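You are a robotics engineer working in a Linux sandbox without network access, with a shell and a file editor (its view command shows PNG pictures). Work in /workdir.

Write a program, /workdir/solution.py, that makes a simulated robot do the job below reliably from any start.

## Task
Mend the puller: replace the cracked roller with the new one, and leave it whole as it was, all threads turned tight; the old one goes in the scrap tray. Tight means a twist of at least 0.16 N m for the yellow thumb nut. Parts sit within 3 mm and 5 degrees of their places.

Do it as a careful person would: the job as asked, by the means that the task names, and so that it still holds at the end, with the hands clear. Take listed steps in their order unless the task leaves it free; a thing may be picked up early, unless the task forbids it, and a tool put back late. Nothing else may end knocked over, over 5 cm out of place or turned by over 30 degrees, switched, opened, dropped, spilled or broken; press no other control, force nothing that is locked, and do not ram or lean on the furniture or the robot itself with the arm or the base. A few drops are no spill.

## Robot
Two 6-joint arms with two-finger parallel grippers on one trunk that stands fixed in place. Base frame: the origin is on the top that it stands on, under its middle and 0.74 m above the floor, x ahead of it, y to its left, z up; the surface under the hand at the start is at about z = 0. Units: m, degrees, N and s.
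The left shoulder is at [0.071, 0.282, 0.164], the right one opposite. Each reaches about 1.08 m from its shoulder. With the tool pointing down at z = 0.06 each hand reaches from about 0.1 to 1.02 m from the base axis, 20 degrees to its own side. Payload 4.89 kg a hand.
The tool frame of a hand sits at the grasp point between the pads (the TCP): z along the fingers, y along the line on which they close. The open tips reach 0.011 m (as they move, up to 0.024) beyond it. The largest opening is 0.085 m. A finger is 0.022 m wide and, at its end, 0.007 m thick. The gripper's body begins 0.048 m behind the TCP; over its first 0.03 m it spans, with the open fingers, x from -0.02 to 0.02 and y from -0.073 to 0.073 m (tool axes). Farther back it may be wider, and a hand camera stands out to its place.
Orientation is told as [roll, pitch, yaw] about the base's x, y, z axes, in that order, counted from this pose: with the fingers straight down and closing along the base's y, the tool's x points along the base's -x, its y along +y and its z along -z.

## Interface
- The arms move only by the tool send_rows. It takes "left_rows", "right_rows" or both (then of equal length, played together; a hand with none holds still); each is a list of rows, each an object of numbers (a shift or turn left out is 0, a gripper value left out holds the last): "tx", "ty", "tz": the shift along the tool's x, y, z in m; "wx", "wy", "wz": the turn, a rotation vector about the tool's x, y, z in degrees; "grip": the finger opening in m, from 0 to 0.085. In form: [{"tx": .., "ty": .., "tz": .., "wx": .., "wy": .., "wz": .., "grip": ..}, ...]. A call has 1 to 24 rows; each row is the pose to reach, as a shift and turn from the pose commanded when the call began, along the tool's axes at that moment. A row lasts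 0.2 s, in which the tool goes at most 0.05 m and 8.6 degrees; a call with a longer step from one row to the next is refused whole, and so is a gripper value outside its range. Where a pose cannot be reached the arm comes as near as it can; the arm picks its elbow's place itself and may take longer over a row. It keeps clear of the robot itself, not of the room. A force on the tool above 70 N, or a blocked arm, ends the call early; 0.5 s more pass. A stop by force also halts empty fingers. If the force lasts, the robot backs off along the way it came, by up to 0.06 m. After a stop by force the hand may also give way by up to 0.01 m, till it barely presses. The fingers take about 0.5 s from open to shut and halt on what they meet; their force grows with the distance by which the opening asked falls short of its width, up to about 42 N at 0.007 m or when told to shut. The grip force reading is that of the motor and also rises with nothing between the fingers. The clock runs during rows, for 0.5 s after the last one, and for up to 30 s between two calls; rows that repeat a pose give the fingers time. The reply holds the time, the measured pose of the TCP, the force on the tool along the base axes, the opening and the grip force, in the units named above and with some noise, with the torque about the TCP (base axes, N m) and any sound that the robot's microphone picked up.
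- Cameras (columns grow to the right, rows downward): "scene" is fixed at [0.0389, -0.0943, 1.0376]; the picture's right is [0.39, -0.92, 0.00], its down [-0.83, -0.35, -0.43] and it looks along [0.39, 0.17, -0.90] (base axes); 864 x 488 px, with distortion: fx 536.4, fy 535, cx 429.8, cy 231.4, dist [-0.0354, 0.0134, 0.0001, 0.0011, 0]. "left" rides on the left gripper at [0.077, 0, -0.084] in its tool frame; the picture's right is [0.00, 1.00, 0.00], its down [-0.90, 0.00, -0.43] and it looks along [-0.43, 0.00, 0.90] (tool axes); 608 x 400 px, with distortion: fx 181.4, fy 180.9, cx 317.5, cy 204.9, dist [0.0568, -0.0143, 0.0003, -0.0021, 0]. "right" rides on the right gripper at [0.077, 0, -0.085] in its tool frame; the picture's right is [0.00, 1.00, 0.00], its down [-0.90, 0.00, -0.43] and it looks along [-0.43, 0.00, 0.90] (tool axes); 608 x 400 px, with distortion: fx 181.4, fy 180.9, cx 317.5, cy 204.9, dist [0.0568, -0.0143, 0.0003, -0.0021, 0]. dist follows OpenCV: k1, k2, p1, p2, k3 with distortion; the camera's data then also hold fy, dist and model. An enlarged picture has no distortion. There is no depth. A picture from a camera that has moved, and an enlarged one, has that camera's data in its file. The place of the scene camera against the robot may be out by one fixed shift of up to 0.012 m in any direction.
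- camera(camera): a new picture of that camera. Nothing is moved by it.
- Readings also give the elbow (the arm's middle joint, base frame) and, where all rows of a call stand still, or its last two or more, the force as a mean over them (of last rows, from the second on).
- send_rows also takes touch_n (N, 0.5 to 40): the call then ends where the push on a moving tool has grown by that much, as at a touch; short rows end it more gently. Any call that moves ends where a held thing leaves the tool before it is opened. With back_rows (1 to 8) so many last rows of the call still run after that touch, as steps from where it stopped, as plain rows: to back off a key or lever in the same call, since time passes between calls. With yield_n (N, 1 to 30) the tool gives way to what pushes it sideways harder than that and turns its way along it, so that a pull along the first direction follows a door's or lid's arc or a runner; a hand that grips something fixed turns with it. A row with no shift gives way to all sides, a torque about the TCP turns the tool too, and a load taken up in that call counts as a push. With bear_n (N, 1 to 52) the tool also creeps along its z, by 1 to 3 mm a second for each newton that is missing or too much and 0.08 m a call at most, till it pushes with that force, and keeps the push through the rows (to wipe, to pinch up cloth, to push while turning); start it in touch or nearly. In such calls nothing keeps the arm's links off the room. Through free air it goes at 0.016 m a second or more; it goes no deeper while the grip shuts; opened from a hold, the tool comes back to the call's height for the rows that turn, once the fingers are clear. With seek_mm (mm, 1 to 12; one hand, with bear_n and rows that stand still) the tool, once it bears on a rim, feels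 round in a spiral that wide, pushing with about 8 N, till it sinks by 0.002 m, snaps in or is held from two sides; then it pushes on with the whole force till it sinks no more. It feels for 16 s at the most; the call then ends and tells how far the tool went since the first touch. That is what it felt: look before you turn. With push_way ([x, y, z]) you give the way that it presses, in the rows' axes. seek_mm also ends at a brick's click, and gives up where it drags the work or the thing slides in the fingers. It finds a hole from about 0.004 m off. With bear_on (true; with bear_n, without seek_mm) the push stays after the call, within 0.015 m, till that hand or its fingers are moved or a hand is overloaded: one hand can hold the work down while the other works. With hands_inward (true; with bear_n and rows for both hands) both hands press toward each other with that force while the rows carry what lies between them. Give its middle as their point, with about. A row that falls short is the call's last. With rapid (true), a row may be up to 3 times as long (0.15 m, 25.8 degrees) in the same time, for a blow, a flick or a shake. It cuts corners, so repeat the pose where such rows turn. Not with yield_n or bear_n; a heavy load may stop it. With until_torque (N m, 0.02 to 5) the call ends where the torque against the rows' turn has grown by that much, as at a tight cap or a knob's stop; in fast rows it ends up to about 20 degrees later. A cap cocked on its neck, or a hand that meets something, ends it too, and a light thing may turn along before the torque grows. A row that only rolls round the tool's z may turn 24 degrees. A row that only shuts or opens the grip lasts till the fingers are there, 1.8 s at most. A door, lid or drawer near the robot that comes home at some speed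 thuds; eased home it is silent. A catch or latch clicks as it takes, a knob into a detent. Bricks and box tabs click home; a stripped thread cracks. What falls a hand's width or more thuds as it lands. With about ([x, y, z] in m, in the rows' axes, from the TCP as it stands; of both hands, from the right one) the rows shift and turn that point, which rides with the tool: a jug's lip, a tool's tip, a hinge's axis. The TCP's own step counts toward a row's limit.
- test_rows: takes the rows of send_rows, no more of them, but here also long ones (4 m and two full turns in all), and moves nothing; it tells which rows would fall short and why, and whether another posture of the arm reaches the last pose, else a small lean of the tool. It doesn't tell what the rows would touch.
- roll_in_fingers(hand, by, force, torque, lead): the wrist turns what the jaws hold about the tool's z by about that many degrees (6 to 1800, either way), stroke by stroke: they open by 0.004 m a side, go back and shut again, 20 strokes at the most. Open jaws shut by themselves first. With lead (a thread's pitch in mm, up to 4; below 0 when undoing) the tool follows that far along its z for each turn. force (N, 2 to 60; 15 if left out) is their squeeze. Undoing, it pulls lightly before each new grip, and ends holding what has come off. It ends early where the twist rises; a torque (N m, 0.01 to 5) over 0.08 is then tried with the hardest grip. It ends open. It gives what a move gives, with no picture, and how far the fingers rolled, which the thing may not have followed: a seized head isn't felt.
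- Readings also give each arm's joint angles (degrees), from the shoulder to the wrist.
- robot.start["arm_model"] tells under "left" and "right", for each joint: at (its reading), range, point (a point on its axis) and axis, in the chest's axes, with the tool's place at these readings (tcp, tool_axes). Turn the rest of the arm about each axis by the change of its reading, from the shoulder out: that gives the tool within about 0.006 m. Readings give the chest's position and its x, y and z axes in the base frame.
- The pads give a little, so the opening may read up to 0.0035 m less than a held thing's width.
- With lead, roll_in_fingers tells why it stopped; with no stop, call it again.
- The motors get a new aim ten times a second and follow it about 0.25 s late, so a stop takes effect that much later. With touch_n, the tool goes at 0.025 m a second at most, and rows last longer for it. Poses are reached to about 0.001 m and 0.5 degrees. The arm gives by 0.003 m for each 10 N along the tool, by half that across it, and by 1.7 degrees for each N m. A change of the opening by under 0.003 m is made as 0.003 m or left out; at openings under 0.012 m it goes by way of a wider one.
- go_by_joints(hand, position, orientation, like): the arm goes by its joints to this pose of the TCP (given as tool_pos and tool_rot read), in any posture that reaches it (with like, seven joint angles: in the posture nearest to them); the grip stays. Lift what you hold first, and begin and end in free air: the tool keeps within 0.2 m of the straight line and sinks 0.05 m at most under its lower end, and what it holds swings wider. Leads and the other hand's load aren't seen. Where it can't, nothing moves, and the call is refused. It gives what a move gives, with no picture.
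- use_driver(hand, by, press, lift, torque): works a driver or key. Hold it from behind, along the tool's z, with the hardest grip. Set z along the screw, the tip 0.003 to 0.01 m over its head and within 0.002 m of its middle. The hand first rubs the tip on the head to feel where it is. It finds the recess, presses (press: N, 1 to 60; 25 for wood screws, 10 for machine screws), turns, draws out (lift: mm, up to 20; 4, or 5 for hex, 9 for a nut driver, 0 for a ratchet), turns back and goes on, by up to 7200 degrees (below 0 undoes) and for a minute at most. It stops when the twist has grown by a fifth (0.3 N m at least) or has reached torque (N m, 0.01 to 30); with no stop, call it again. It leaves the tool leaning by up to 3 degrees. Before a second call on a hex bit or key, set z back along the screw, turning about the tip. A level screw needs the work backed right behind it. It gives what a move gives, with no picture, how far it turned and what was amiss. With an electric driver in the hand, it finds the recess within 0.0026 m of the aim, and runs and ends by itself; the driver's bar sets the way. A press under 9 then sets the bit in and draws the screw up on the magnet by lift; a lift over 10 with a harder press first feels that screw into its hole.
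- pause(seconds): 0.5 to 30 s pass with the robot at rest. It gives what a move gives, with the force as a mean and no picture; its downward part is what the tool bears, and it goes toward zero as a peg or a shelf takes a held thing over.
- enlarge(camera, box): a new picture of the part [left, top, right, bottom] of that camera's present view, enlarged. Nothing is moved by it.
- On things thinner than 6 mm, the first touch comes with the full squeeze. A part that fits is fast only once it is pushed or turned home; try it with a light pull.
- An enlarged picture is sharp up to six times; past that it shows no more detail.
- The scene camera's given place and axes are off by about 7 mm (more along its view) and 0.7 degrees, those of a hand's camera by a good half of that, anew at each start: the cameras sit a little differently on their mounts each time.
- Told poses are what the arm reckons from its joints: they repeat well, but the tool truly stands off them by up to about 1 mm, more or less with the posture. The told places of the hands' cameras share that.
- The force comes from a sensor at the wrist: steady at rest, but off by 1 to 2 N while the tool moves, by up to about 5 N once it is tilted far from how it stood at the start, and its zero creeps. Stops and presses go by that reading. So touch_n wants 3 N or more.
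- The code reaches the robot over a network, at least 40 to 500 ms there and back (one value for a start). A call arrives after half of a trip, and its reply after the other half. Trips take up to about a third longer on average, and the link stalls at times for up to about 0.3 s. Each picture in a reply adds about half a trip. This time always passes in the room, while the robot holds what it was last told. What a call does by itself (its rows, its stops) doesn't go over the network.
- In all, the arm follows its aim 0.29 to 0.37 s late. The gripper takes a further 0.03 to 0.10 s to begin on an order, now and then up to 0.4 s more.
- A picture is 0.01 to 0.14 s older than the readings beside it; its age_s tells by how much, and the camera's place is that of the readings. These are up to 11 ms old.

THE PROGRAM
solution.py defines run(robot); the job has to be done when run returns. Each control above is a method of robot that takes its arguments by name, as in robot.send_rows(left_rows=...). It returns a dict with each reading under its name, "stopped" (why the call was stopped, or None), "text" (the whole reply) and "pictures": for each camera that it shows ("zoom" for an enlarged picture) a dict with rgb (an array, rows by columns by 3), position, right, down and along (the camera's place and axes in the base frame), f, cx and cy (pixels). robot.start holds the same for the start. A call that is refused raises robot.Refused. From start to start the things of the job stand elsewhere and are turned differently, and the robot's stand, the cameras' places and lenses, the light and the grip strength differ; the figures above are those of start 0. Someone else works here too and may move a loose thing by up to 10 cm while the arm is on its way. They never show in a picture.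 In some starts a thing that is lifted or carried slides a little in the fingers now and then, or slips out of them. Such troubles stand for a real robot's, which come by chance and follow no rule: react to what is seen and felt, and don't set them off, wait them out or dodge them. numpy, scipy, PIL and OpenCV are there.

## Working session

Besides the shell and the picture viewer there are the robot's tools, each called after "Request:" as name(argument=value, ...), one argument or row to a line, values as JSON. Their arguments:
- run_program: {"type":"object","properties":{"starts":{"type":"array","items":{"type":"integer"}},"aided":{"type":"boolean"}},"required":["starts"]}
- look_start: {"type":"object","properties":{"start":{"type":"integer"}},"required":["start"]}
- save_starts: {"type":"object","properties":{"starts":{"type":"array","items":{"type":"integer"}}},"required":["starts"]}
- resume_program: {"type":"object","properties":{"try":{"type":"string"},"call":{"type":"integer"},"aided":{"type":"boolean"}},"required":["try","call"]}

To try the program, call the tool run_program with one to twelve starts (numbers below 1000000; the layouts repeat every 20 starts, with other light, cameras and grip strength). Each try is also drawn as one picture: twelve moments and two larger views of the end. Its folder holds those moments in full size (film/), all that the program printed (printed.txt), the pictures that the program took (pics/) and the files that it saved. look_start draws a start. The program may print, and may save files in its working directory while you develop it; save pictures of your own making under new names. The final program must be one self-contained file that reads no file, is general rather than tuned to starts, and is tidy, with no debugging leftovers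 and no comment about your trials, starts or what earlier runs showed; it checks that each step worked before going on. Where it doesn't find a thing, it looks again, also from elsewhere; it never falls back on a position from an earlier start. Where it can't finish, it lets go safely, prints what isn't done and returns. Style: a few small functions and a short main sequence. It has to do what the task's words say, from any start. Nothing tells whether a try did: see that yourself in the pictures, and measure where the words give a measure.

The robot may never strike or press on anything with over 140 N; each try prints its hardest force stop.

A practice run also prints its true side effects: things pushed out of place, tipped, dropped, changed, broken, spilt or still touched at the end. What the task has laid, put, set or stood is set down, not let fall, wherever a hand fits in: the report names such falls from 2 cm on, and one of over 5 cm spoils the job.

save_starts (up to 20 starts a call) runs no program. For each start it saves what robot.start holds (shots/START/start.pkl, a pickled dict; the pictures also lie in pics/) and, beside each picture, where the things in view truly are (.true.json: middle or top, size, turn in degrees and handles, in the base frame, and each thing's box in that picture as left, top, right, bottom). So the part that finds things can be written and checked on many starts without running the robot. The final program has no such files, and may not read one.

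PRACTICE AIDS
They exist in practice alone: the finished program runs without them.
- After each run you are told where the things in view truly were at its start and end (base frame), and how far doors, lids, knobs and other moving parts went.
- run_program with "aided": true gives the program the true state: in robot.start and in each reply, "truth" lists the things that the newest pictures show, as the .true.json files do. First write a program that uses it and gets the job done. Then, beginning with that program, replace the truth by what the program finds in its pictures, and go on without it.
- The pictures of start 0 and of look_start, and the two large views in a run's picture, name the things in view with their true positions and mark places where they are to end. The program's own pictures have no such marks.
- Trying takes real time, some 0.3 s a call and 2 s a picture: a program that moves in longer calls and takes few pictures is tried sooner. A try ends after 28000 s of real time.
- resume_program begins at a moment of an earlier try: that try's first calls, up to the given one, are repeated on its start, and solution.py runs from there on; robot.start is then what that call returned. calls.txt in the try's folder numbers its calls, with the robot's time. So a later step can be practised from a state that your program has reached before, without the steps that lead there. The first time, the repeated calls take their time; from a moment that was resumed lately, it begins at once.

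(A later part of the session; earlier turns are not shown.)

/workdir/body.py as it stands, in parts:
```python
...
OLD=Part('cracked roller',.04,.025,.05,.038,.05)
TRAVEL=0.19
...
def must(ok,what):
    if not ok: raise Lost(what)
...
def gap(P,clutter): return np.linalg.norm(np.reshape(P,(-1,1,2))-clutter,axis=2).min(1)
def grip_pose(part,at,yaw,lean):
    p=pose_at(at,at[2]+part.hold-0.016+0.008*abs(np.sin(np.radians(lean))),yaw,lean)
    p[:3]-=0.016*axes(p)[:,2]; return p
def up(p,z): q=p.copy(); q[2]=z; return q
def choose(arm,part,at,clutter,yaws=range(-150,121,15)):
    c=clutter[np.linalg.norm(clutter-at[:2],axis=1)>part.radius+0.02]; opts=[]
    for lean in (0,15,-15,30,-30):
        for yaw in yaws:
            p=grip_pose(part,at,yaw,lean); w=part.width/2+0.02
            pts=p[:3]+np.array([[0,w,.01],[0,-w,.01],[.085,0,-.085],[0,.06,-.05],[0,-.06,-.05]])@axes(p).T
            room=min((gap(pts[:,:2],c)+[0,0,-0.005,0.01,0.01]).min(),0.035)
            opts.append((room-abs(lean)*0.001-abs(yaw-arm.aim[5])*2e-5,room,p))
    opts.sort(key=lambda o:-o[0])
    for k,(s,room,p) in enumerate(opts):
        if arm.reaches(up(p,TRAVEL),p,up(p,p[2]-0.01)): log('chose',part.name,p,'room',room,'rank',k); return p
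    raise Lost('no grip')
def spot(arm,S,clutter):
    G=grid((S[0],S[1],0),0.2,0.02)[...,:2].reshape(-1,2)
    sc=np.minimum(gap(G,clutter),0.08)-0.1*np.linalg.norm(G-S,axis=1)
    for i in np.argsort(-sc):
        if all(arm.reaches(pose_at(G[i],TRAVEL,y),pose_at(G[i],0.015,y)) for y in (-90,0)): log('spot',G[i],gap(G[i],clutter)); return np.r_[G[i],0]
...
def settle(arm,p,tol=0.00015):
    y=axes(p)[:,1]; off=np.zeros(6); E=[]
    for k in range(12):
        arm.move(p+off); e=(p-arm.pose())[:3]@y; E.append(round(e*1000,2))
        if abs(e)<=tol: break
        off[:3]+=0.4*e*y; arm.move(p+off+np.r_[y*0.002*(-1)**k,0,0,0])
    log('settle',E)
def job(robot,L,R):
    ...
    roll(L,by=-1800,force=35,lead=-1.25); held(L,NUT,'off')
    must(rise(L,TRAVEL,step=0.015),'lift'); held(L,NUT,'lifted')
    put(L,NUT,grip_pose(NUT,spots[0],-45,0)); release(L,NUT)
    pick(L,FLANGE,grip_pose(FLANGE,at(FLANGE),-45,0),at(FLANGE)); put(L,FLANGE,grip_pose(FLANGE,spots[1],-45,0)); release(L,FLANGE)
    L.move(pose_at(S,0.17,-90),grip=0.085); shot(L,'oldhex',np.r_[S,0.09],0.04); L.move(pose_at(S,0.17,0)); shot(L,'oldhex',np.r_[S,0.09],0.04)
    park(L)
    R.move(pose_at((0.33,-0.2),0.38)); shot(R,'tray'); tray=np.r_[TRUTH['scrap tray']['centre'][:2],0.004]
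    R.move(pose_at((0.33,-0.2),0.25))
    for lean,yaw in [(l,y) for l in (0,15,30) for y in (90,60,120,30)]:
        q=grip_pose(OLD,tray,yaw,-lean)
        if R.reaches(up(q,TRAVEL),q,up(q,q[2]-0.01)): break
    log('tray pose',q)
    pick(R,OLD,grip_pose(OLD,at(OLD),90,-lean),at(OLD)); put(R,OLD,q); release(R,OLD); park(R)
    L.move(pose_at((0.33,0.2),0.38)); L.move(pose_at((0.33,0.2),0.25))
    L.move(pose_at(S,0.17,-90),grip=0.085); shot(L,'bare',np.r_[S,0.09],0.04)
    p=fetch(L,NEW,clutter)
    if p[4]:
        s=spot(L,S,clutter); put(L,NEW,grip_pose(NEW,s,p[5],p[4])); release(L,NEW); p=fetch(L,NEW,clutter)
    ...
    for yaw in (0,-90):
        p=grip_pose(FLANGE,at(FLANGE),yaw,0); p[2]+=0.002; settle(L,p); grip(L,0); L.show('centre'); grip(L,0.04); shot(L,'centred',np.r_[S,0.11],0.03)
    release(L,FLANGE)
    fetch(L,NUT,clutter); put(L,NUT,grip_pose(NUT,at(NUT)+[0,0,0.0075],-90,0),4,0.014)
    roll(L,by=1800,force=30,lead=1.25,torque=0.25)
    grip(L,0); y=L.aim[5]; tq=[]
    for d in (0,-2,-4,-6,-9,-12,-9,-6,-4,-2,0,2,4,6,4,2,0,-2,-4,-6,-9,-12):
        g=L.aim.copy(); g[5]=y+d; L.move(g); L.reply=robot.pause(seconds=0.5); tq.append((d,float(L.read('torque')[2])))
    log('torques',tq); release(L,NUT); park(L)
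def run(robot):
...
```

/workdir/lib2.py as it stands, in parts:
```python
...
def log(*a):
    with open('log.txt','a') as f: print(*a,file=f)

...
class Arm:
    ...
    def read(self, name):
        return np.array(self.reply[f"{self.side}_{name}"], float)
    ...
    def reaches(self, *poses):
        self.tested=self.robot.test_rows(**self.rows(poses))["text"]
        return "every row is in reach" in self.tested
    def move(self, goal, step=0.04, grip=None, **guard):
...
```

```bash
cd /workdir; cut -c1-230 runs/043_start10/log.txt | grep -v "^held \(lowered\|gripped\)"; echo; tail -22 runs/043_start11/log.txt | cut -c1-260
```

```text
spot [0.5   0.274] [0.0638]
spot [ 0.12  -0.126] [0.058]
roll left t 93.8 pos [0.3, 0.074, 0.1364] [-0.4, -0.5, 110.1] F [0.2, 0.2, 0.1] T [-0.04, 0.03, 0.01] op 0.0449 0.1 J [37.1, -4.1, 0.0, 126.4, 122.1, 90.6, 147.2] stop None
     ['fingers rolled: -831.0', 'strokes: 7']
roll left t 156.9 pos [0.3004, 0.0738, 0.139] [0.2, -0.6, 110.1] F [0.4, -0.4, -0.1] T [0.04, 0.07, 0.03] op 0.0449 0.0 J [36.8, -4.2, 0.0, 125.9, 121.0, 90.2, 146.9] stop None
     ['fingers rolled: -720.0', 'strokes: 5']
roll left t 219.1 pos [0.2999, 0.075, 0.1462] [0.4, 0.0, 110.2] F [0.0, 0.1, -0.8] T [-0.02, 0.0, -0.01] op 0.03 38.5 J [36.3, -5.3, 0.0, 125.8, 120.2, 89.6, 146.6] stop it has come off its thread and is still held
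     ['fingers rolled: -720.0', 'strokes: 5']
held off yellow thumb nut ([0.3, 0.074, 0.127], 23.0, 1) rel [1.  0.3 0.2] op 0.03 38.5
held lifted yellow thumb nut ([0.3, 0.074, 0.171], 23.0, 1) rel [0.9 0.2 1. ] op 0.03 38.6
held carried yellow thumb nut ([0.499, 0.275, 0.17], -133.0, 1) rel [1.  0.  1.2] op 0.03 38.7
STOP left t 235.4 pos [0.5002, 0.2745, 0.0278] [0.0, -0.1, -44.9] F [0.5, -0.1, 0.8] T [-0.01, 0.05, 0.0] op 0.03 38.6 J [1.5, 13.6, 0.0, 128.0, 141.7, 89.9, -43.4] stop stopped in row 5 (left hand): the force on the tool changed 
down left t 235.4 pos [0.5002, 0.2745, 0.0278] [0.0, -0.1, -44.9] F [0.5, -0.1, 0.8] T [-0.01, 0.05, 0.0] op 0.03 38.6 J [1.5, 13.6, 0.0, 128.0, 141.7, 89.9, -43.4] stop stopped in row 5 (left hand): the force on the tool changed 
held down yellow thumb nut ([0.5, 0.275, 0.008], -132.0, 0) rel [0.5 0.2 0.8] op 0.03 38.6
depth err 0.0007999999999999986
released ([0.5, 0.275, 0.008], -133.0, 0)
hover ([0.3, 0.074, 0.098], -90.0, 0)
gripped left t 252.6 pos [0.2998, 0.0733, 0.1202] [0.0, -0.1, -44.9] F [0.0, 0.0, 0.2] T [0.01, -0.02, 0.0] op 0.0257 38.4 J [36.8, -2.8, 0.0, 128.1, 125.4, 90.0, -8.1] stop None
held lifted guide flange ([0.299, 0.074, 0.168], -87.0, 0) rel [ 0.5 -0.1  0.8] op 0.0254 38.1
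held carried guide flange ([0.119, -0.126, 0.169], -87.0, 0) rel [ 0.1  0.  -0. ] op 0.0254 37.3
STOP left t 265.8 pos [0.1198, -0.1268, 0.03] [-0.1, -0.1, -44.9] F [0.4, -0.8, 0.1] T [0.06, 0.06, 0.02] op 0.0254 37.5 J [69.6, 22.6, 0.0, 113.9, 136.6, 90.0, 24.8] stop stopped in row 4 (left hand): the force on the tool change
down left t 265.8 pos [0.1198, -0.1268, 0.03] [-0.1, -0.1, -44.9] F [0.4, -0.8, 0.1] T [0.06, 0.06, 0.02] op 0.0254 37.5 J [69.6, 22.6, 0.0, 113.9, 136.6, 90.0, 24.8] stop stopped in row 4 (left hand): the force on the tool change
held down guide flange ([0.119, -0.127, 0.008], -87.0, 0) rel [ 0.4 -0.7  0.5] op 0.0254 37.5
depth err 0.0005000000000000004
released ([0.119, -0.127, 0.008], -86.0, 0)
tray pose [ 0.3   -0.22   0.042  0.     0.    90.   ]
hover ([0.3, 0.074, 0.07], -90.0, 0)
gripped right t 304.6 pos [0.2993, 0.0737, 0.0884] [0.0, -0.1, 90.0] F [-0.2, -0.6, 0.0] T [0.08, -0.01, 0.02] op 0.0499 38.6 J [50.0, 16.7, 0.0, 111.2, 128.0, 89.9, -40.0] stop None
held lifted cracked roller ([0.299, 0.074, 0.172], -90.0, 0) rel [-0.3  0.6  0.5] op 0.0499 38.5
held carried cracked roller ([0.299, -0.219, 0.172], -90.0, 0) rel [-0.9  0.2  0. ] op 0.0499 38.8
STOP right t 318.5 pos [0.3001, -0.2202, 0.0425] [-0.1, -0.1, 90.0] F [-0.4, -0.4, -0.6] T [0.05, -0.08, 0.0] op 0.0499 38.3 J [14.3, -9.8, 0.0, 149.4, 139.7, 89.9, -75.7] stop stopped in row 5 (right hand): the force on the tool 
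down right t 318.5 pos [0.3001, -0.2202, 0.0425] [-0.1, -0.1, 90.0] F [-0.4, -0.4, -0.6] T [0.05, -0.08, 0.0] op 0.0499 38.3 J [14.3, -9.8, 0.0, 149.4, 139.7, 89.9, -75.7] stop stopped in row 5 (right hand): the force on the tool 
held down cracked roller ([0.3, -0.22, 0.024], -90.0, 0) rel [-0.2  0.1  0.5] op 0.0499 38.3
depth err 0.0005000000000000074
released ([0.3, -0.22, 0.024], -90.0, 0)
chose new roller [  0.217    0.3429   0.0395   0.      15.     -15.    ] room 0.006066680956160301 rank 34
hover ([0.213, 0.344, 0.02], 154.0, 0)
gripped left t 369.8 pos [0.2171, 0.3438, 0.0406] [0.1, 15.2, -15.3] F [0.2, -0.4, 0.2] T [0.03, 0.0, -0.01] op 0.0491 38.6 J [-11.3, -30.9, 0.0, 157.0, 112.5, 96.8, -25.8] stop None
held lifted new roller ([0.213, 0.345, 0.17], 154.0, 0) rel [3.4 0.2 3.5] op 0.0491 38.7
spot [0.26  0.254] [0.0495]
held carried new roller ([0.26, 0.254, 0.17], 154.0, 0) rel [ 3.4 -0.2  3.1] op 0.0491 38.6
STOP left t 384.9 pos [0.2633, 0.2538, 0.0406] [0.1, 15.3, -15.3] F [1.0, 0.4, 0.5] T [-0.08, 0.11, 0.07] op 0.0491 38.7 J [10.1, -10.3, 0.0, 146.3, 120.7, 91.4, -5.0] stop stopped in row 5 (left hand): the force on the tool chang
down left t 384.9 pos [0.2633, 0.2538, 0.0406] [0.1, 15.3, -15.3] F [1.0, 0.4, 0.5] T [-0.08, 0.11, 0.07] op 0.0491 38.7 J [10.1, -10.3, 0.0, 146.3, 120.7, 91.4, -5.0] stop stopped in row 5 (left hand): the force on the tool chang
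held down new roller ([0.259, 0.255, 0.02], 154.0, 0) rel [3.6 0.  3.7] op 0.0491 38.7
depth err 0.0010746344185547374
released ([0.259, 0.255, 0.02], 153.0, 0)
chose new roller [0.259 0.255 0.038 0.    0.    0.   ] room 0.015223748416157052 rank 1
hover ([0.259, 0.255, 0.02], 153.0, 0)
gripped left t 402.5 pos [0.2587, 0.2551, 0.0381] [-0.3, -0.2, 0.0] F [-0.4, 0.0, -0.2] T [-0.01, -0.03, 0.03] op 0.0499 38.7 J [8.2, -21.5, 0.0, 157.0, 135.8, 89.7, 8.2] stop None
held lifted new roller ([0.259, 0.255, 0.172], 153.0, 0) rel [-0.4 -0.4  0. ] op 0.0499 38.8
held hex new roller ([0.299, 0.075, 0.172], 67.0, 0) rel [ 0.7 -0.2  0.3] op 0.0495 38.0
held carried new roller ([0.3, 0.074, 0.172], 90.0, 0) rel [-0.4  0.   0.3] op 0.0495 37.2
down left t 424.0 pos [0.3002, 0.0738, 0.0884] [-0.1, -0.3, -67.2] F [-0.7, 2.4, 10.6] T [-0.03, 0.23, 0.03] op 0.0495 37.4 J [36.6, 0.5, 0.0, 130.8, 131.5, 89.8, -30.6] stop None
held down new roller ([0.3, 0.074, 0.07], 90.0, 0) rel [ 0.3 -0.1  0.4] op 0.0495 37.4
depth err 0.00040000000000001146
released ([0.3, 0.074, 0.07], 90.0, 0)
chose guide flange [ 0.119  -0.127   0.0295  0.      0.     30.    ] room 0.027656075823374194 rank 1
hover ([0.119, -0.127, 0.008], -86.0, 0)
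gripped left t 443.8 pos [0.1193, -0.127, 0.0306] [-0.4, -0.1, 30.2] F [0.2, 0.0, 0.1] T [0.0, 0.04, 0.02] op 0.0257 38.6 J [69.8, 22.5, 0.0, 114.1, 137.0, 90.2, 100.0] stop None
held lifted guide flange ([0.119, -0.127, 0.168], -86.0, 0) rel [ 0.3 -0.3  1.2] op 0.0257 38.7
held carried guide flange ([0.3, 0.074, 0.168], 154.0, 1) rel [-0.7 -0.4  1.2] op 0.0257 38.4
down left t 460.7 pos [0.3005, 0.0738, 0.1204] [-0.1, -0.4, -89.9] F [-1.7, 2.1, 11.7] T [0.07, 0.27, -0.01] op 0.0257 38.5 J [36.5, -2.9, 0.0, 128.2, 125.4, 89.7, -53.4] stop None
held down guide flange ([0.3, 0.073, 0.098], 154.0, 0) rel [-0.8 -0.5  0.9] op 0.0257 38.5
depth err 0.000899999999999998
settle [np.float64(-0.2), np.float64(-0.3), np.float64(0.0)]
centre left t 473.7 pos [0.3001, 0.074, 0.1223] [-0.2, 0.0, 0.0] F [0.2, 0.1, 0.6] T [0.03, 0.03, 0.02] op 0.0257 38.4 J [36.6, -3.1, 0.0, 128.0, 125.1, 89.9, 36.6] stop None
settle [np.float64(-0.1)]
centre left t 481.1 pos [0.3001, 0.0739, 0.1222] [0.0, -0.2, -90.0] F [0.2, 0.2, 1.1] T [-0.02, 0.03, 0.0] op 0.0257 38.5 J [36.6, -3.1, 0.0, 128.0, 125.1, 89.9, -53.4] stop None
released ([0.3, 0.074, 0.098], 154.0, 0)
chose yellow thumb nut [  0.5     0.275   0.027   0.      0.    -90.   ] room 0.035 rank 0
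hover ([0.5, 0.275, 0.008], -133.0, 0)
gripped left t 500.1 pos [0.5004, 0.2753, 0.0278] [0.0, -0.2, -90.0] F [-0.1, 0.0, 0.5] T [0.0, -0.01, 0.03] op 0.0293 38.2 J [1.3, 13.7, 0.0, 128.0, 141.7, 89.8, -88.7] stop None
held lifted yellow thumb nut ([0.5, 0.275, 0.171], -133.0, 0) rel [-0.2  0.1  0.7] op 0.0293 37.8
held carried yellow thumb nut ([0.3, 0.074, 0.171], -133.0, 0) rel [-0.3  0.6  0.6] op 0.0293 38.5
STOP left t 514.1 pos [0.2999, 0.0747, 0.1416] [0.0, -0.2, -90.0] F [-0.2, 0.2, 1.1] T [0.05, 0.02, 0.02] op 0.0293 38.2 J [36.5, -5.0, 0.0, 126.4, 121.5, 89.9, -53.4] stop stopped in row 5 (left hand): the force on the tool chang
down left t 514.1 pos [0.2999, 0.0747, 0.1416] [0.0, -0.2, -90.0] F [-0.2, 0.2, 1.1] T [0.05, 0.02, 0.02] op 0.0293 38.2 J [36.5, -5.0, 0.0, 126.4, 121.5, 89.9, -53.4] stop stopped in row 5 (left hand): the force on the tool chang
held down yellow thumb nut ([0.3, 0.074, 0.122], -133.0, 0) rel [-0.7  0.1  0.6] op 0.0293 38.2
depth err 0.0011000000000000176
roll left t 581.7 pos [0.3, 0.0743, 0.1385] [-0.2, -0.4, 170.0] F [0.1, -0.1, 0.4] T [0.01, 0.01, 0.01] op 0.0441 0.0 J [36.6, -4.3, 0.0, 126.1, 121.3, 90.0, -153.4] stop None
     ['fingers rolled: 1000.0', 'strokes: 7']
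roll left t 644.0 pos [0.2998, 0.0744, 0.1357] [-0.2, 0.5, 170.2] F [0.2, 0.4, -0.2] T [-0.07, 0.01, 0.01] op 0.0441 0.1 J [36.9, -4.4, 0.0, 126.9, 122.8, 90.4, -152.9] stop None
     ['fingers rolled: 900.0', 'strokes: 6']
roll left t 681.0 pos [0.3001, 0.074, 0.135] [0.6, -0.5, -36.3] F [0.7, 0.3, 0.2] T [-0.03, 0.1, 0.0] op 0.0437 0.0 J [37.1, -4.3, 0.0, 127.0, 123.2, 90.6, 0.8] stop the twist at the wrist rose to the torque asked for
     ['fingers rolled: 258.0', 'strokes: 4']
torques [(0, 0.01), (-2, 0.2), (-4, 0.2), (-6, 0.24), (-9, 0.15), (-12, 0.27), (-9, -0.2), (-6, -0.28), (-4, -0.27), (-2, -0.25), (0, -0.18), (2, -0.14), (4, -0.17), (6, -0.15), (4, 0.13), (2, 0.11), (0, 0.17), (-2, 0.16), (-4, 0.
released ([0.3, 0.074, 0.114], -126.0, 0)

Traceback (most recent call last):
  File "solution.py", line 215, in run
    try: job(robot,L,R)
         ~~~^^^^^^^^^^^
  File "solution.py", line 193, in job
    pick(R,OLD,grip_pose(OLD,at(OLD),90,-lean),at(OLD)); put(R,OLD,q); release(R,OLD); park(R)
                                                         ~~~^^^^^^^^^
  File "solution.py", line 156, in put
    go(arm,p); held(arm,part,'carried')
    ~~^^^^^^^
  File "solution.py", line 134, in go
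    must(arm.move(up(p,TRAVEL),**kw),'travel')
    ~~~~^^^^^^^^^^^^^^^^^^^^^^^^^^^^^^^^^^^^^^
  File "solution.py", line 91, in must
    if not ok: raise Lost(what)
               ^^^^^^^^^^^^^^^^
<run_path>.Lost: travel

end left t 258.3 pos [0.5009, 0.2899, 0.4002] [0.1, 0.3, -0.2] F [0.1, -0.3, -0.5] T [0.05, 0.01, 0.0] op 0.0851 0.1 J [-0.4, -6.4, 0.0, 88.1, 81.5, 90.1, -0.7] stop None
end right t 278.4 pos [0.1958, -0.1792, 0.1906] [0.4, -30.2, 59.8] F [-0.7, 0.4, -2.5] T [0.03, -0.06, -0.05] op 0.05 36.7 J [0.4, -71.7, 0.0, 150.7, 95.1, 64.1, -55.8] stop None
     ["right hand out of reach, approached as far as the arm can: row 5 (row 5: the arm would meet the robot's body; short by 0.036 m and 8.0 degrees)"]
[([0.199, 0.133, 0.008], -132.0, 0), ([0.34, 0.092, 0.008], -89.0, 0), ([0.2, -0.173, 0.169], -119.0, 0), ([0.05, 0.21, 0.02], -44.0, 0)]
```

```bash
cd /workdir && python3 - <<'EOF'
s=open('body.py').read()
s=s.replace("np.minimum(gap(G,clutter),0.08)-0.1*","np.minimum(gap(G,clutter),0.06)-0.15*")
s=s.replace("for lean in (0,15,-15,30,-30):\n        for yaw in yaws:\n","for lean in (0,15,30):\n        for yaw in yaws:\n            out=at[:2]-[0.06,0.42 if arm.side=='left' else -0.42]\n            if lean and np.cos(np.arctan2(out[1],out[0])-np.radians(yaw))<0.3: continue\n")
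s=s.replace("""    for lean,yaw in [(l,y) for l in (0,15,30) for y in (90,60,120,30)]:
        q=grip_pose(OLD,tray,yaw,-lean)""","""    for lean,yaw in [(l,y) for l in (0,15,30) for y in (60,90,30)]:
        q=grip_pose(OLD,tray,yaw,lean)""").replace("at(OLD),90,-lean)","at(OLD),90,lean)")
s=s.replace("""    must(arm.move(up(p,TRAVEL),**kw),'travel')""","""    goal=up(p,TRAVEL); mid=(arm.aim+goal)/2
    for path in ([goal],[mid+[0.06,0,0,0,0,0],goal],[mid+[0.12,0,0.12,0,0,0],goal]):
        if arm.reaches(*path): break
        log('detour',arm.tested[:150])
    for q in path: must(arm.move(q,**kw),'travel')""")
s=s.replace("log('settle',E)","log('settle',np.array(E))").replace("log('torques',tq)","log('torques',[t for d,t in tq])")
open('body.py','w').write(s)
EOF
cat lib2.py body.py > solution.py; python3 -m py_compile solution.py
```

```text
(no output)
```

Request:
run_program(
  starts=[11,201,202,203,204,205,207,208,209,212,213,217],
  aided=true,
)

```text
start 11: the program ran to its end; ended at 428 s after 280 calls; force stops 0; side effects: wp nut is still touched; picture: runs/044_start11/film.png
truly, at the start (base frame, m): new roller middle [0.05, 0.21, 0.02], turned -44.0 degrees; guide flange middle [0.2, -0.026, 0.098], turned -90.0 degrees; yellow thumb nut middle [0.2, -0.026, 0.114], turned -90.0 degrees; cracked roller middle [0.2, -0.026, 0.07], turned -90.0 degrees; scrap tray top [0.2, -0.32, 0.004], turned 90.0 degrees; leaflet middle [0.496, -0.183, 0.133], turned -90.0 degrees; thread cone middle [0.353, -0.45, 0.068], turned 3.0 degrees
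truly, at the end (base frame, m): new roller middle [0.2, -0.026, 0.07], turned -90.0 degrees; guide flange middle [0.199, -0.026, 0.098], turned -119.0 degrees; yellow thumb nut middle [0.199, -0.025, 0.129], turned -87.0 degrees; cracked roller middle [0.199, -0.321, 0.024], turned -119.0 degrees; scrap tray top [0.2, -0.32, 0.004], turned 90.0 degrees; scrap tray middle [0.2, -0.32, 0.015], turned -90.0 degrees; leaflet middle [0.496, -0.183, 0.133], turned -90.0 degrees; thread cone middle [0.353, -0.45, 0.068], turned 3.0 degrees
ENDED Lost('jam')

start 201: the program ran to its end; ended at 420 s after 228 calls; force stops 0; side effects: wp nut is still touched; picture: runs/044_start201/film.png
truly, at the start (base frame, m): new roller middle [0.373, 0.108, 0.02], turned 21.0 degrees; guide flange middle [0.25, 0.074, 0.098], turned -90.0 degrees; yellow thumb nut middle [0.25, 0.074, 0.114], turned -90.0 degrees; cracked roller middle [0.25, 0.074, 0.07], turned -90.0 degrees; scrap tray top [0.25, -0.22, 0.004], turned 90.0 degrees; leaflet middle [0.54, -0.061, 0.133], turned -89.0 degrees; thread cone middle [0.403, -0.35, 0.068], turned 3.0 degrees
truly, at the end (base frame, m): new roller middle [0.25, 0.074, 0.07], turned 90.0 degrees; guide flange middle [0.25, 0.074, 0.098], turned -120.0 degrees; yellow thumb nut middle [0.249, 0.073, 0.128], turned 166.0 degrees; cracked roller middle [0.25, -0.22, 0.024], turned -120.0 degrees; scrap tray top [0.25, -0.22, 0.004], turned 90.0 degrees; leaflet middle [0.54, -0.061, 0.133], turned -89.0 degrees; scrap tray middle [0.25, -0.22, 0.015], turned -90.0 degrees; thread cone middle [0.403, -0.35, 0.068], turned 3.0 degrees
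ENDED Lost('jam')

start 202: the program ran to its end; ended at 475 s after 226 calls; force stops 0; side effects: wp nut is still touched; picture: runs/044_start202/film.png
truly, at the start (base frame, m): new roller middle [0.18, 0.127, 0.02], turned 170.0 degrees; guide flange middle [0.3, 0.024, 0.098], turned -90.0 degrees; yellow thumb nut middle [0.3, 0.024, 0.114], turned -90.0 degrees; cracked roller middle [0.3, 0.024, 0.07], turned -90.0 degrees; scrap tray top [0.3, -0.27, 0.004], turned 90.0 degrees; leaflet middle [0.546, 0.105, 0.133], turned -80.0 degrees; thread cone middle [0.453, -0.4, 0.068], turned 3.0 degrees; scrap tray middle [0.3, -0.27, 0.015], turned -90.0 degrees
truly, at the end (base frame, m): new roller middle [0.3, 0.024, 0.07], turned 31.0 degrees; guide flange middle [0.3, 0.024, 0.098], turned -57.0 degrees; yellow thumb nut middle [0.301, 0.023, 0.128], turned 105.0 degrees; cracked roller middle [0.301, -0.27, 0.024], turned -120.0 degrees; scrap tray top [0.3, -0.27, 0.004], turned 90.0 degrees; leaflet middle [0.546, 0.105, 0.133], turned -80.0 degrees; scrap tray middle [0.3, -0.27, 0.015], turned -90.0 degrees; thread cone middle [0.453, -0.4, 0.068], turned 3.0 degrees
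ENDED Lost('jam')

start 203: the program ran to its end; ended at 422 s after 228 calls; force stops 0; side effects: wp nut is still touched; picture: runs/044_start203/film.png
truly, at the start (base frame, m): new roller middle [0.215, 0.143, 0.02], turned -180.0 degrees; guide flange middle [0.25, -0.026, 0.098], turned -90.0 degrees; yellow thumb nut middle [0.25, -0.026, 0.114], turned -90.0 degrees; cracked roller middle [0.25, -0.026, 0.07], turned -90.0 degrees; scrap tray top [0.25, -0.32, 0.004], turned 90.0 degrees; leaflet middle [0.571, 0.042, 0.133], turned -91.0 degrees; thread cone middle [0.403, -0.45, 0.068], turned 3.0 degrees
truly, at the end (base frame, m): new roller middle [0.25, -0.026, 0.07], turned -150.0 degrees; guide flange middle [0.25, -0.026, 0.098], turned -134.0 degrees; yellow thumb nut middle [0.249, -0.026, 0.128], turned -88.0 degrees; cracked roller middle [0.25, -0.32, 0.024], turned -120.0 degrees; scrap tray top [0.25, -0.32, 0.004], turned 90.0 degrees; scrap tray middle [0.25, -0.32, 0.015], turned -90.0 degrees; leaflet middle [0.571, 0.042, 0.133], turned -91.0 degrees; thread cone middle [0.403, -0.45, 0.068], turned 3.0 degrees
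ENDED Lost('jam')

start 204: the program ran to its end; ended at 310 s after 100 calls; force stops 0; side effects: wp worn was dropped, not set down; picture: runs/044_start204/film.png
truly, at the start (base frame, m): new roller middle [0.244, 0.246, 0.02], turned 52.0 degrees; guide flange middle [0.3, 0.074, 0.098], turned -90.0 degrees; yellow thumb nut middle [0.3, 0.074, 0.114], turned -90.0 degrees; cracked roller middle [0.3, 0.074, 0.07], turned -90.0 degrees; scrap tray top [0.3, -0.22, 0.004], turned 90.0 degrees; leaflet middle [0.564, -0.008, 0.133], turned -106.0 degrees; thread cone middle [0.453, -0.35, 0.068], turned 3.0 degrees; scrap tray middle [0.3, -0.22, 0.015], turned -90.0 degrees
truly, at the end (base frame, m): new roller middle [0.244, 0.246, 0.02], turned 52.0 degrees; guide flange middle [0.42, 0.133, 0.008], turned -90.0 degrees; yellow thumb nut middle [0.181, 0.073, 0.008], turned -135.0 degrees; cracked roller middle [0.275, -0.243, 0.024], turned 87.0 degrees; scrap tray top [0.3, -0.223, 0.004], turned 90.0 degrees; scrap tray middle [0.3, -0.223, 0.015], turned -90.0 degrees; leaflet middle [0.564, -0.008, 0.133], turned -106.0 degrees; thread cone middle [0.453, -0.35, 0.068], turned 3.0 degrees
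ENDED Lost('travel')

start 205: the program ran to its end; ended at 429 s after 234 calls; force stops 0; side effects: wp nut is still touched; picture: runs/044_start205/film.png
truly, at the start (base frame, m): new roller middle [0.138, 0.084, 0.02], turned -60.0 degrees; guide flange middle [0.25, 0.074, 0.098], turned -90.0 degrees; yellow thumb nut middle [0.25, 0.074, 0.114], turned -90.0 degrees; cracked roller middle [0.25, 0.074, 0.07], turned -90.0 degrees; scrap tray top [0.25, -0.22, 0.004], turned 90.0 degrees; leaflet middle [0.504, 0.08, 0.133], turned -94.0 degrees; thread cone middle [0.403, -0.35, 0.068], turned 3.0 degrees; scrap tray middle [0.25, -0.22, 0.015], turned -90.0 degrees
truly, at the end (base frame, m): new roller middle [0.25, 0.074, 0.07], turned -90.0 degrees; guide flange middle [0.25, 0.074, 0.098], turned -150.0 degrees; yellow thumb nut middle [0.249, 0.074, 0.128], turned -120.0 degrees; cracked roller middle [0.25, -0.22, 0.024], turned -115.0 degrees; scrap tray top [0.25, -0.22, 0.004], turned 90.0 degrees; leaflet middle [0.504, 0.08, 0.133], turned -94.0 degrees; scrap tray middle [0.25, -0.22, 0.015], turned -90.0 degrees; thread cone middle [0.403, -0.35, 0.068], turned 3.0 degrees
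ENDED Lost('jam')

start 207: the program ran to its end; ended at 419 s after 227 calls; force stops 0; side effects: wp nut is still touched; picture: runs/044_start207/film.png
truly, at the start (base frame, m): new roller middle [0.333, 0.173, 0.02], turned -170.0 degrees; guide flange middle [0.25, 0.074, 0.098], turned -90.0 degrees; yellow thumb nut middle [0.25, 0.074, 0.114], turned -90.0 degrees; cracked roller middle [0.25, 0.074, 0.07], turned -90.0 degrees; scrap tray top [0.25, -0.22, 0.004], turned 90.0 degrees; leaflet middle [0.494, 0.081, 0.133], turned -85.0 degrees; thread cone middle [0.403, -0.35, 0.068], turned 3.0 degrees
truly, at the end (base frame, m): new roller middle [0.25, 0.074, 0.07], turned 151.0 degrees; guide flange middle [0.249, 0.074, 0.098], turned -103.0 degrees; yellow thumb nut middle [0.248, 0.072, 0.129], turned -178.0 degrees; cracked roller middle [0.249, -0.22, 0.024], turned -120.0 degrees; scrap tray top [0.25, -0.22, 0.004], turned 90.0 degrees; leaflet middle [0.494, 0.081, 0.133], turned -85.0 degrees; scrap tray middle [0.25, -0.22, 0.015], turned -90.0 degrees; thread cone middle [0.403, -0.35, 0.068], turned 3.0 degrees
ENDED Lost('jam')

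start 208: the program ran to its end; ended at 389 s after 232 calls; force stops 0; side effects: wp nut is still touched; picture: runs/044_start208/film.png
truly, at the start (base frame, m): new roller middle [0.387, 0.253, 0.02], turned 10.0 degrees; guide flange middle [0.3, 0.124, 0.098], turned -90.0 degrees; yellow thumb nut middle [0.3, 0.124, 0.114], turned -90.0 degrees; cracked roller middle [0.3, 0.124, 0.07], turned -90.0 degrees; scrap tray top [0.3, -0.17, 0.004], turned 90.0 degrees; leaflet middle [0.547, 0.197, 0.133], turned -94.0 degrees; thread cone middle [0.453, -0.3, 0.068], turned 3.0 degrees; scrap tray middle [0.3, -0.17, 0.015], turned -90.0 degrees
truly, at the end (base frame, m): new roller middle [0.3, 0.124, 0.07], turned 34.0 degrees; guide flange middle [0.301, 0.124, 0.098], turned -116.0 degrees; yellow thumb nut middle [0.301, 0.125, 0.129], turned -177.0 degrees; cracked roller middle [0.301, -0.17, 0.024], turned -120.0 degrees; scrap tray top [0.3, -0.17, 0.004], turned 90.0 degrees; leaflet middle [0.547, 0.197, 0.133], turned -94.0 degrees; scrap tray middle [0.3, -0.17, 0.015], turned -90.0 degrees; thread cone middle [0.453, -0.3, 0.068], turned 3.0 degrees
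ENDED Lost('jam')

start 209: the program ran to its end; ended at 286 s after 96 calls; force stops 0; side effects: none; picture: runs/044_start209/film.png
truly, at the start (base frame, m): new roller middle [0.18, 0.023, 0.02], turned 49.0 degrees; guide flange middle [0.3, 0.074, 0.098], turned -90.0 degrees; yellow thumb nut middle [0.3, 0.074, 0.114], turned -90.0 degrees; cracked roller middle [0.3, 0.074, 0.07], turned -90.0 degrees; scrap tray top [0.3, -0.22, 0.004], turned 90.0 degrees; thread cone middle [0.453, -0.35, 0.068], turned 3.0 degrees; leaflet middle [0.516, 0.104, 0.133], turned -95.0 degrees; scrap tray middle [0.3, -0.22, 0.015], turned -90.0 degrees
truly, at the end (base frame, m): new roller middle [0.18, 0.023, 0.02], turned 49.0 degrees; guide flange middle [0.28, 0.214, 0.008], turned -87.0 degrees; yellow thumb nut middle [0.18, 0.114, 0.008], turned -134.0 degrees; cracked roller middle [0.3, 0.074, 0.07], turned -90.0 degrees; scrap tray top [0.3, -0.22, 0.004], turned 90.0 degrees; leaflet middle [0.516, 0.104, 0.133], turned -95.0 degrees; scrap tray middle [0.3, -0.22, 0.015], turned -90.0 degrees
ENDED Lost('lift')

start 212: the program ran to its end; ended at 328 s after 134 calls; force stops 0; side effects: none; picture: runs/044_start212/film.png
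truly, at the start (base frame, m): new roller middle [0.356, 0.154, 0.02], turned 98.0 degrees; guide flange middle [0.25, 0.124, 0.098], turned -90.0 degrees; yellow thumb nut middle [0.25, 0.124, 0.114], turned -90.0 degrees; cracked roller middle [0.25, 0.124, 0.07], turned -90.0 degrees; scrap tray top [0.25, -0.17, 0.004], turned 90.0 degrees; leaflet middle [0.55, 0.163, 0.133], turned -94.0 degrees; scrap tray middle [0.25, -0.17, 0.015], turned -90.0 degrees; thread cone middle [0.403, -0.3, 0.068], turned 3.0 degrees
truly, at the end (base frame, m): new roller middle [0.356, 0.154, 0.02], turned 95.0 degrees; guide flange middle [0.31, 0.263, 0.008], turned -84.0 degrees; yellow thumb nut middle [0.129, 0.123, 0.008], turned -122.0 degrees; cracked roller middle [0.25, -0.17, 0.024], turned -119.0 degrees; scrap tray top [0.25, -0.17, 0.004], turned 90.0 degrees; leaflet middle [0.55, 0.163, 0.133], turned -94.0 degrees; scrap tray middle [0.25, -0.17, 0.015], turned -90.0 degrees; thread cone middle [0.403, -0.3, 0.068], turned 3.0 degrees
ENDED Lost('lift')

start 213: the program ran to its end; ended at 477 s after 244 calls; force stops 0; side effects: wp nut is still touched; picture: runs/044_start213/film.png
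truly, at the start (base frame, m): new roller middle [0.214, 0.107, 0.02], turned 37.0 degrees; guide flange middle [0.3, 0.124, 0.098], turned -90.0 degrees; yellow thumb nut middle [0.3, 0.124, 0.114], turned -90.0 degrees; cracked roller middle [0.3, 0.124, 0.07], turned -90.0 degrees; scrap tray top [0.3, -0.17, 0.004], turned 90.0 degrees; leaflet middle [0.551, 0.053, 0.133], turned -85.0 degrees; thread cone middle [0.453, -0.3, 0.068], turned 3.0 degrees; scrap tray middle [0.3, -0.17, 0.015], turned -90.0 degrees
truly, at the end (base frame, m): new roller middle [0.3, 0.124, 0.07], turned -90.0 degrees; guide flange middle [0.3, 0.124, 0.098], turned -90.0 degrees; yellow thumb nut middle [0.299, 0.121, 0.129], turned 106.0 degrees; cracked roller middle [0.3, -0.17, 0.024], turned -120.0 degrees; scrap tray top [0.3, -0.17, 0.004], turned 90.0 degrees; leaflet middle [0.551, 0.053, 0.133], turned -85.0 degrees; scrap tray middle [0.3, -0.17, 0.015], turned -90.0 degrees; thread cone middle [0.453, -0.3, 0.068], turned 3.0 degrees
ENDED Lost('jam')

start 217: the program ran to its end; ended at 611 s after 285 calls; force stops 0; side effects: none; picture: runs/044_start217/film.png
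truly, at the start (base frame, m): new roller middle [0.104, 0.051, 0.02], turned -65.0 degrees; guide flange middle [0.2, 0.024, 0.098], turned -90.0 degrees; yellow thumb nut middle [0.2, 0.024, 0.114], turned -90.0 degrees; cracked roller middle [0.2, 0.024, 0.07], turned -90.0 degrees; scrap tray top [0.2, -0.27, 0.004], turned 90.0 degrees; leaflet middle [0.462, -0.118, 0.133], turned -100.0 degrees; thread cone middle [0.353, -0.4, 0.068], turned 3.0 degrees
truly, at the end (base frame, m): new roller middle [0.2, 0.024, 0.07], turned -150.0 degrees; guide flange middle [0.201, 0.024, 0.098], turned -45.0 degrees; yellow thumb nut middle [0.2, 0.024, 0.114], turned -163.0 degrees; cracked roller middle [0.201, -0.27, 0.024], turned -116.0 degrees; scrap tray top [0.2, -0.27, 0.004], turned 90.0 degrees; leaflet middle [0.462, -0.118, 0.133], turned -100.0 degrees; thread cone middle [0.353, -0.4, 0.068], turned 3.0 degrees
```

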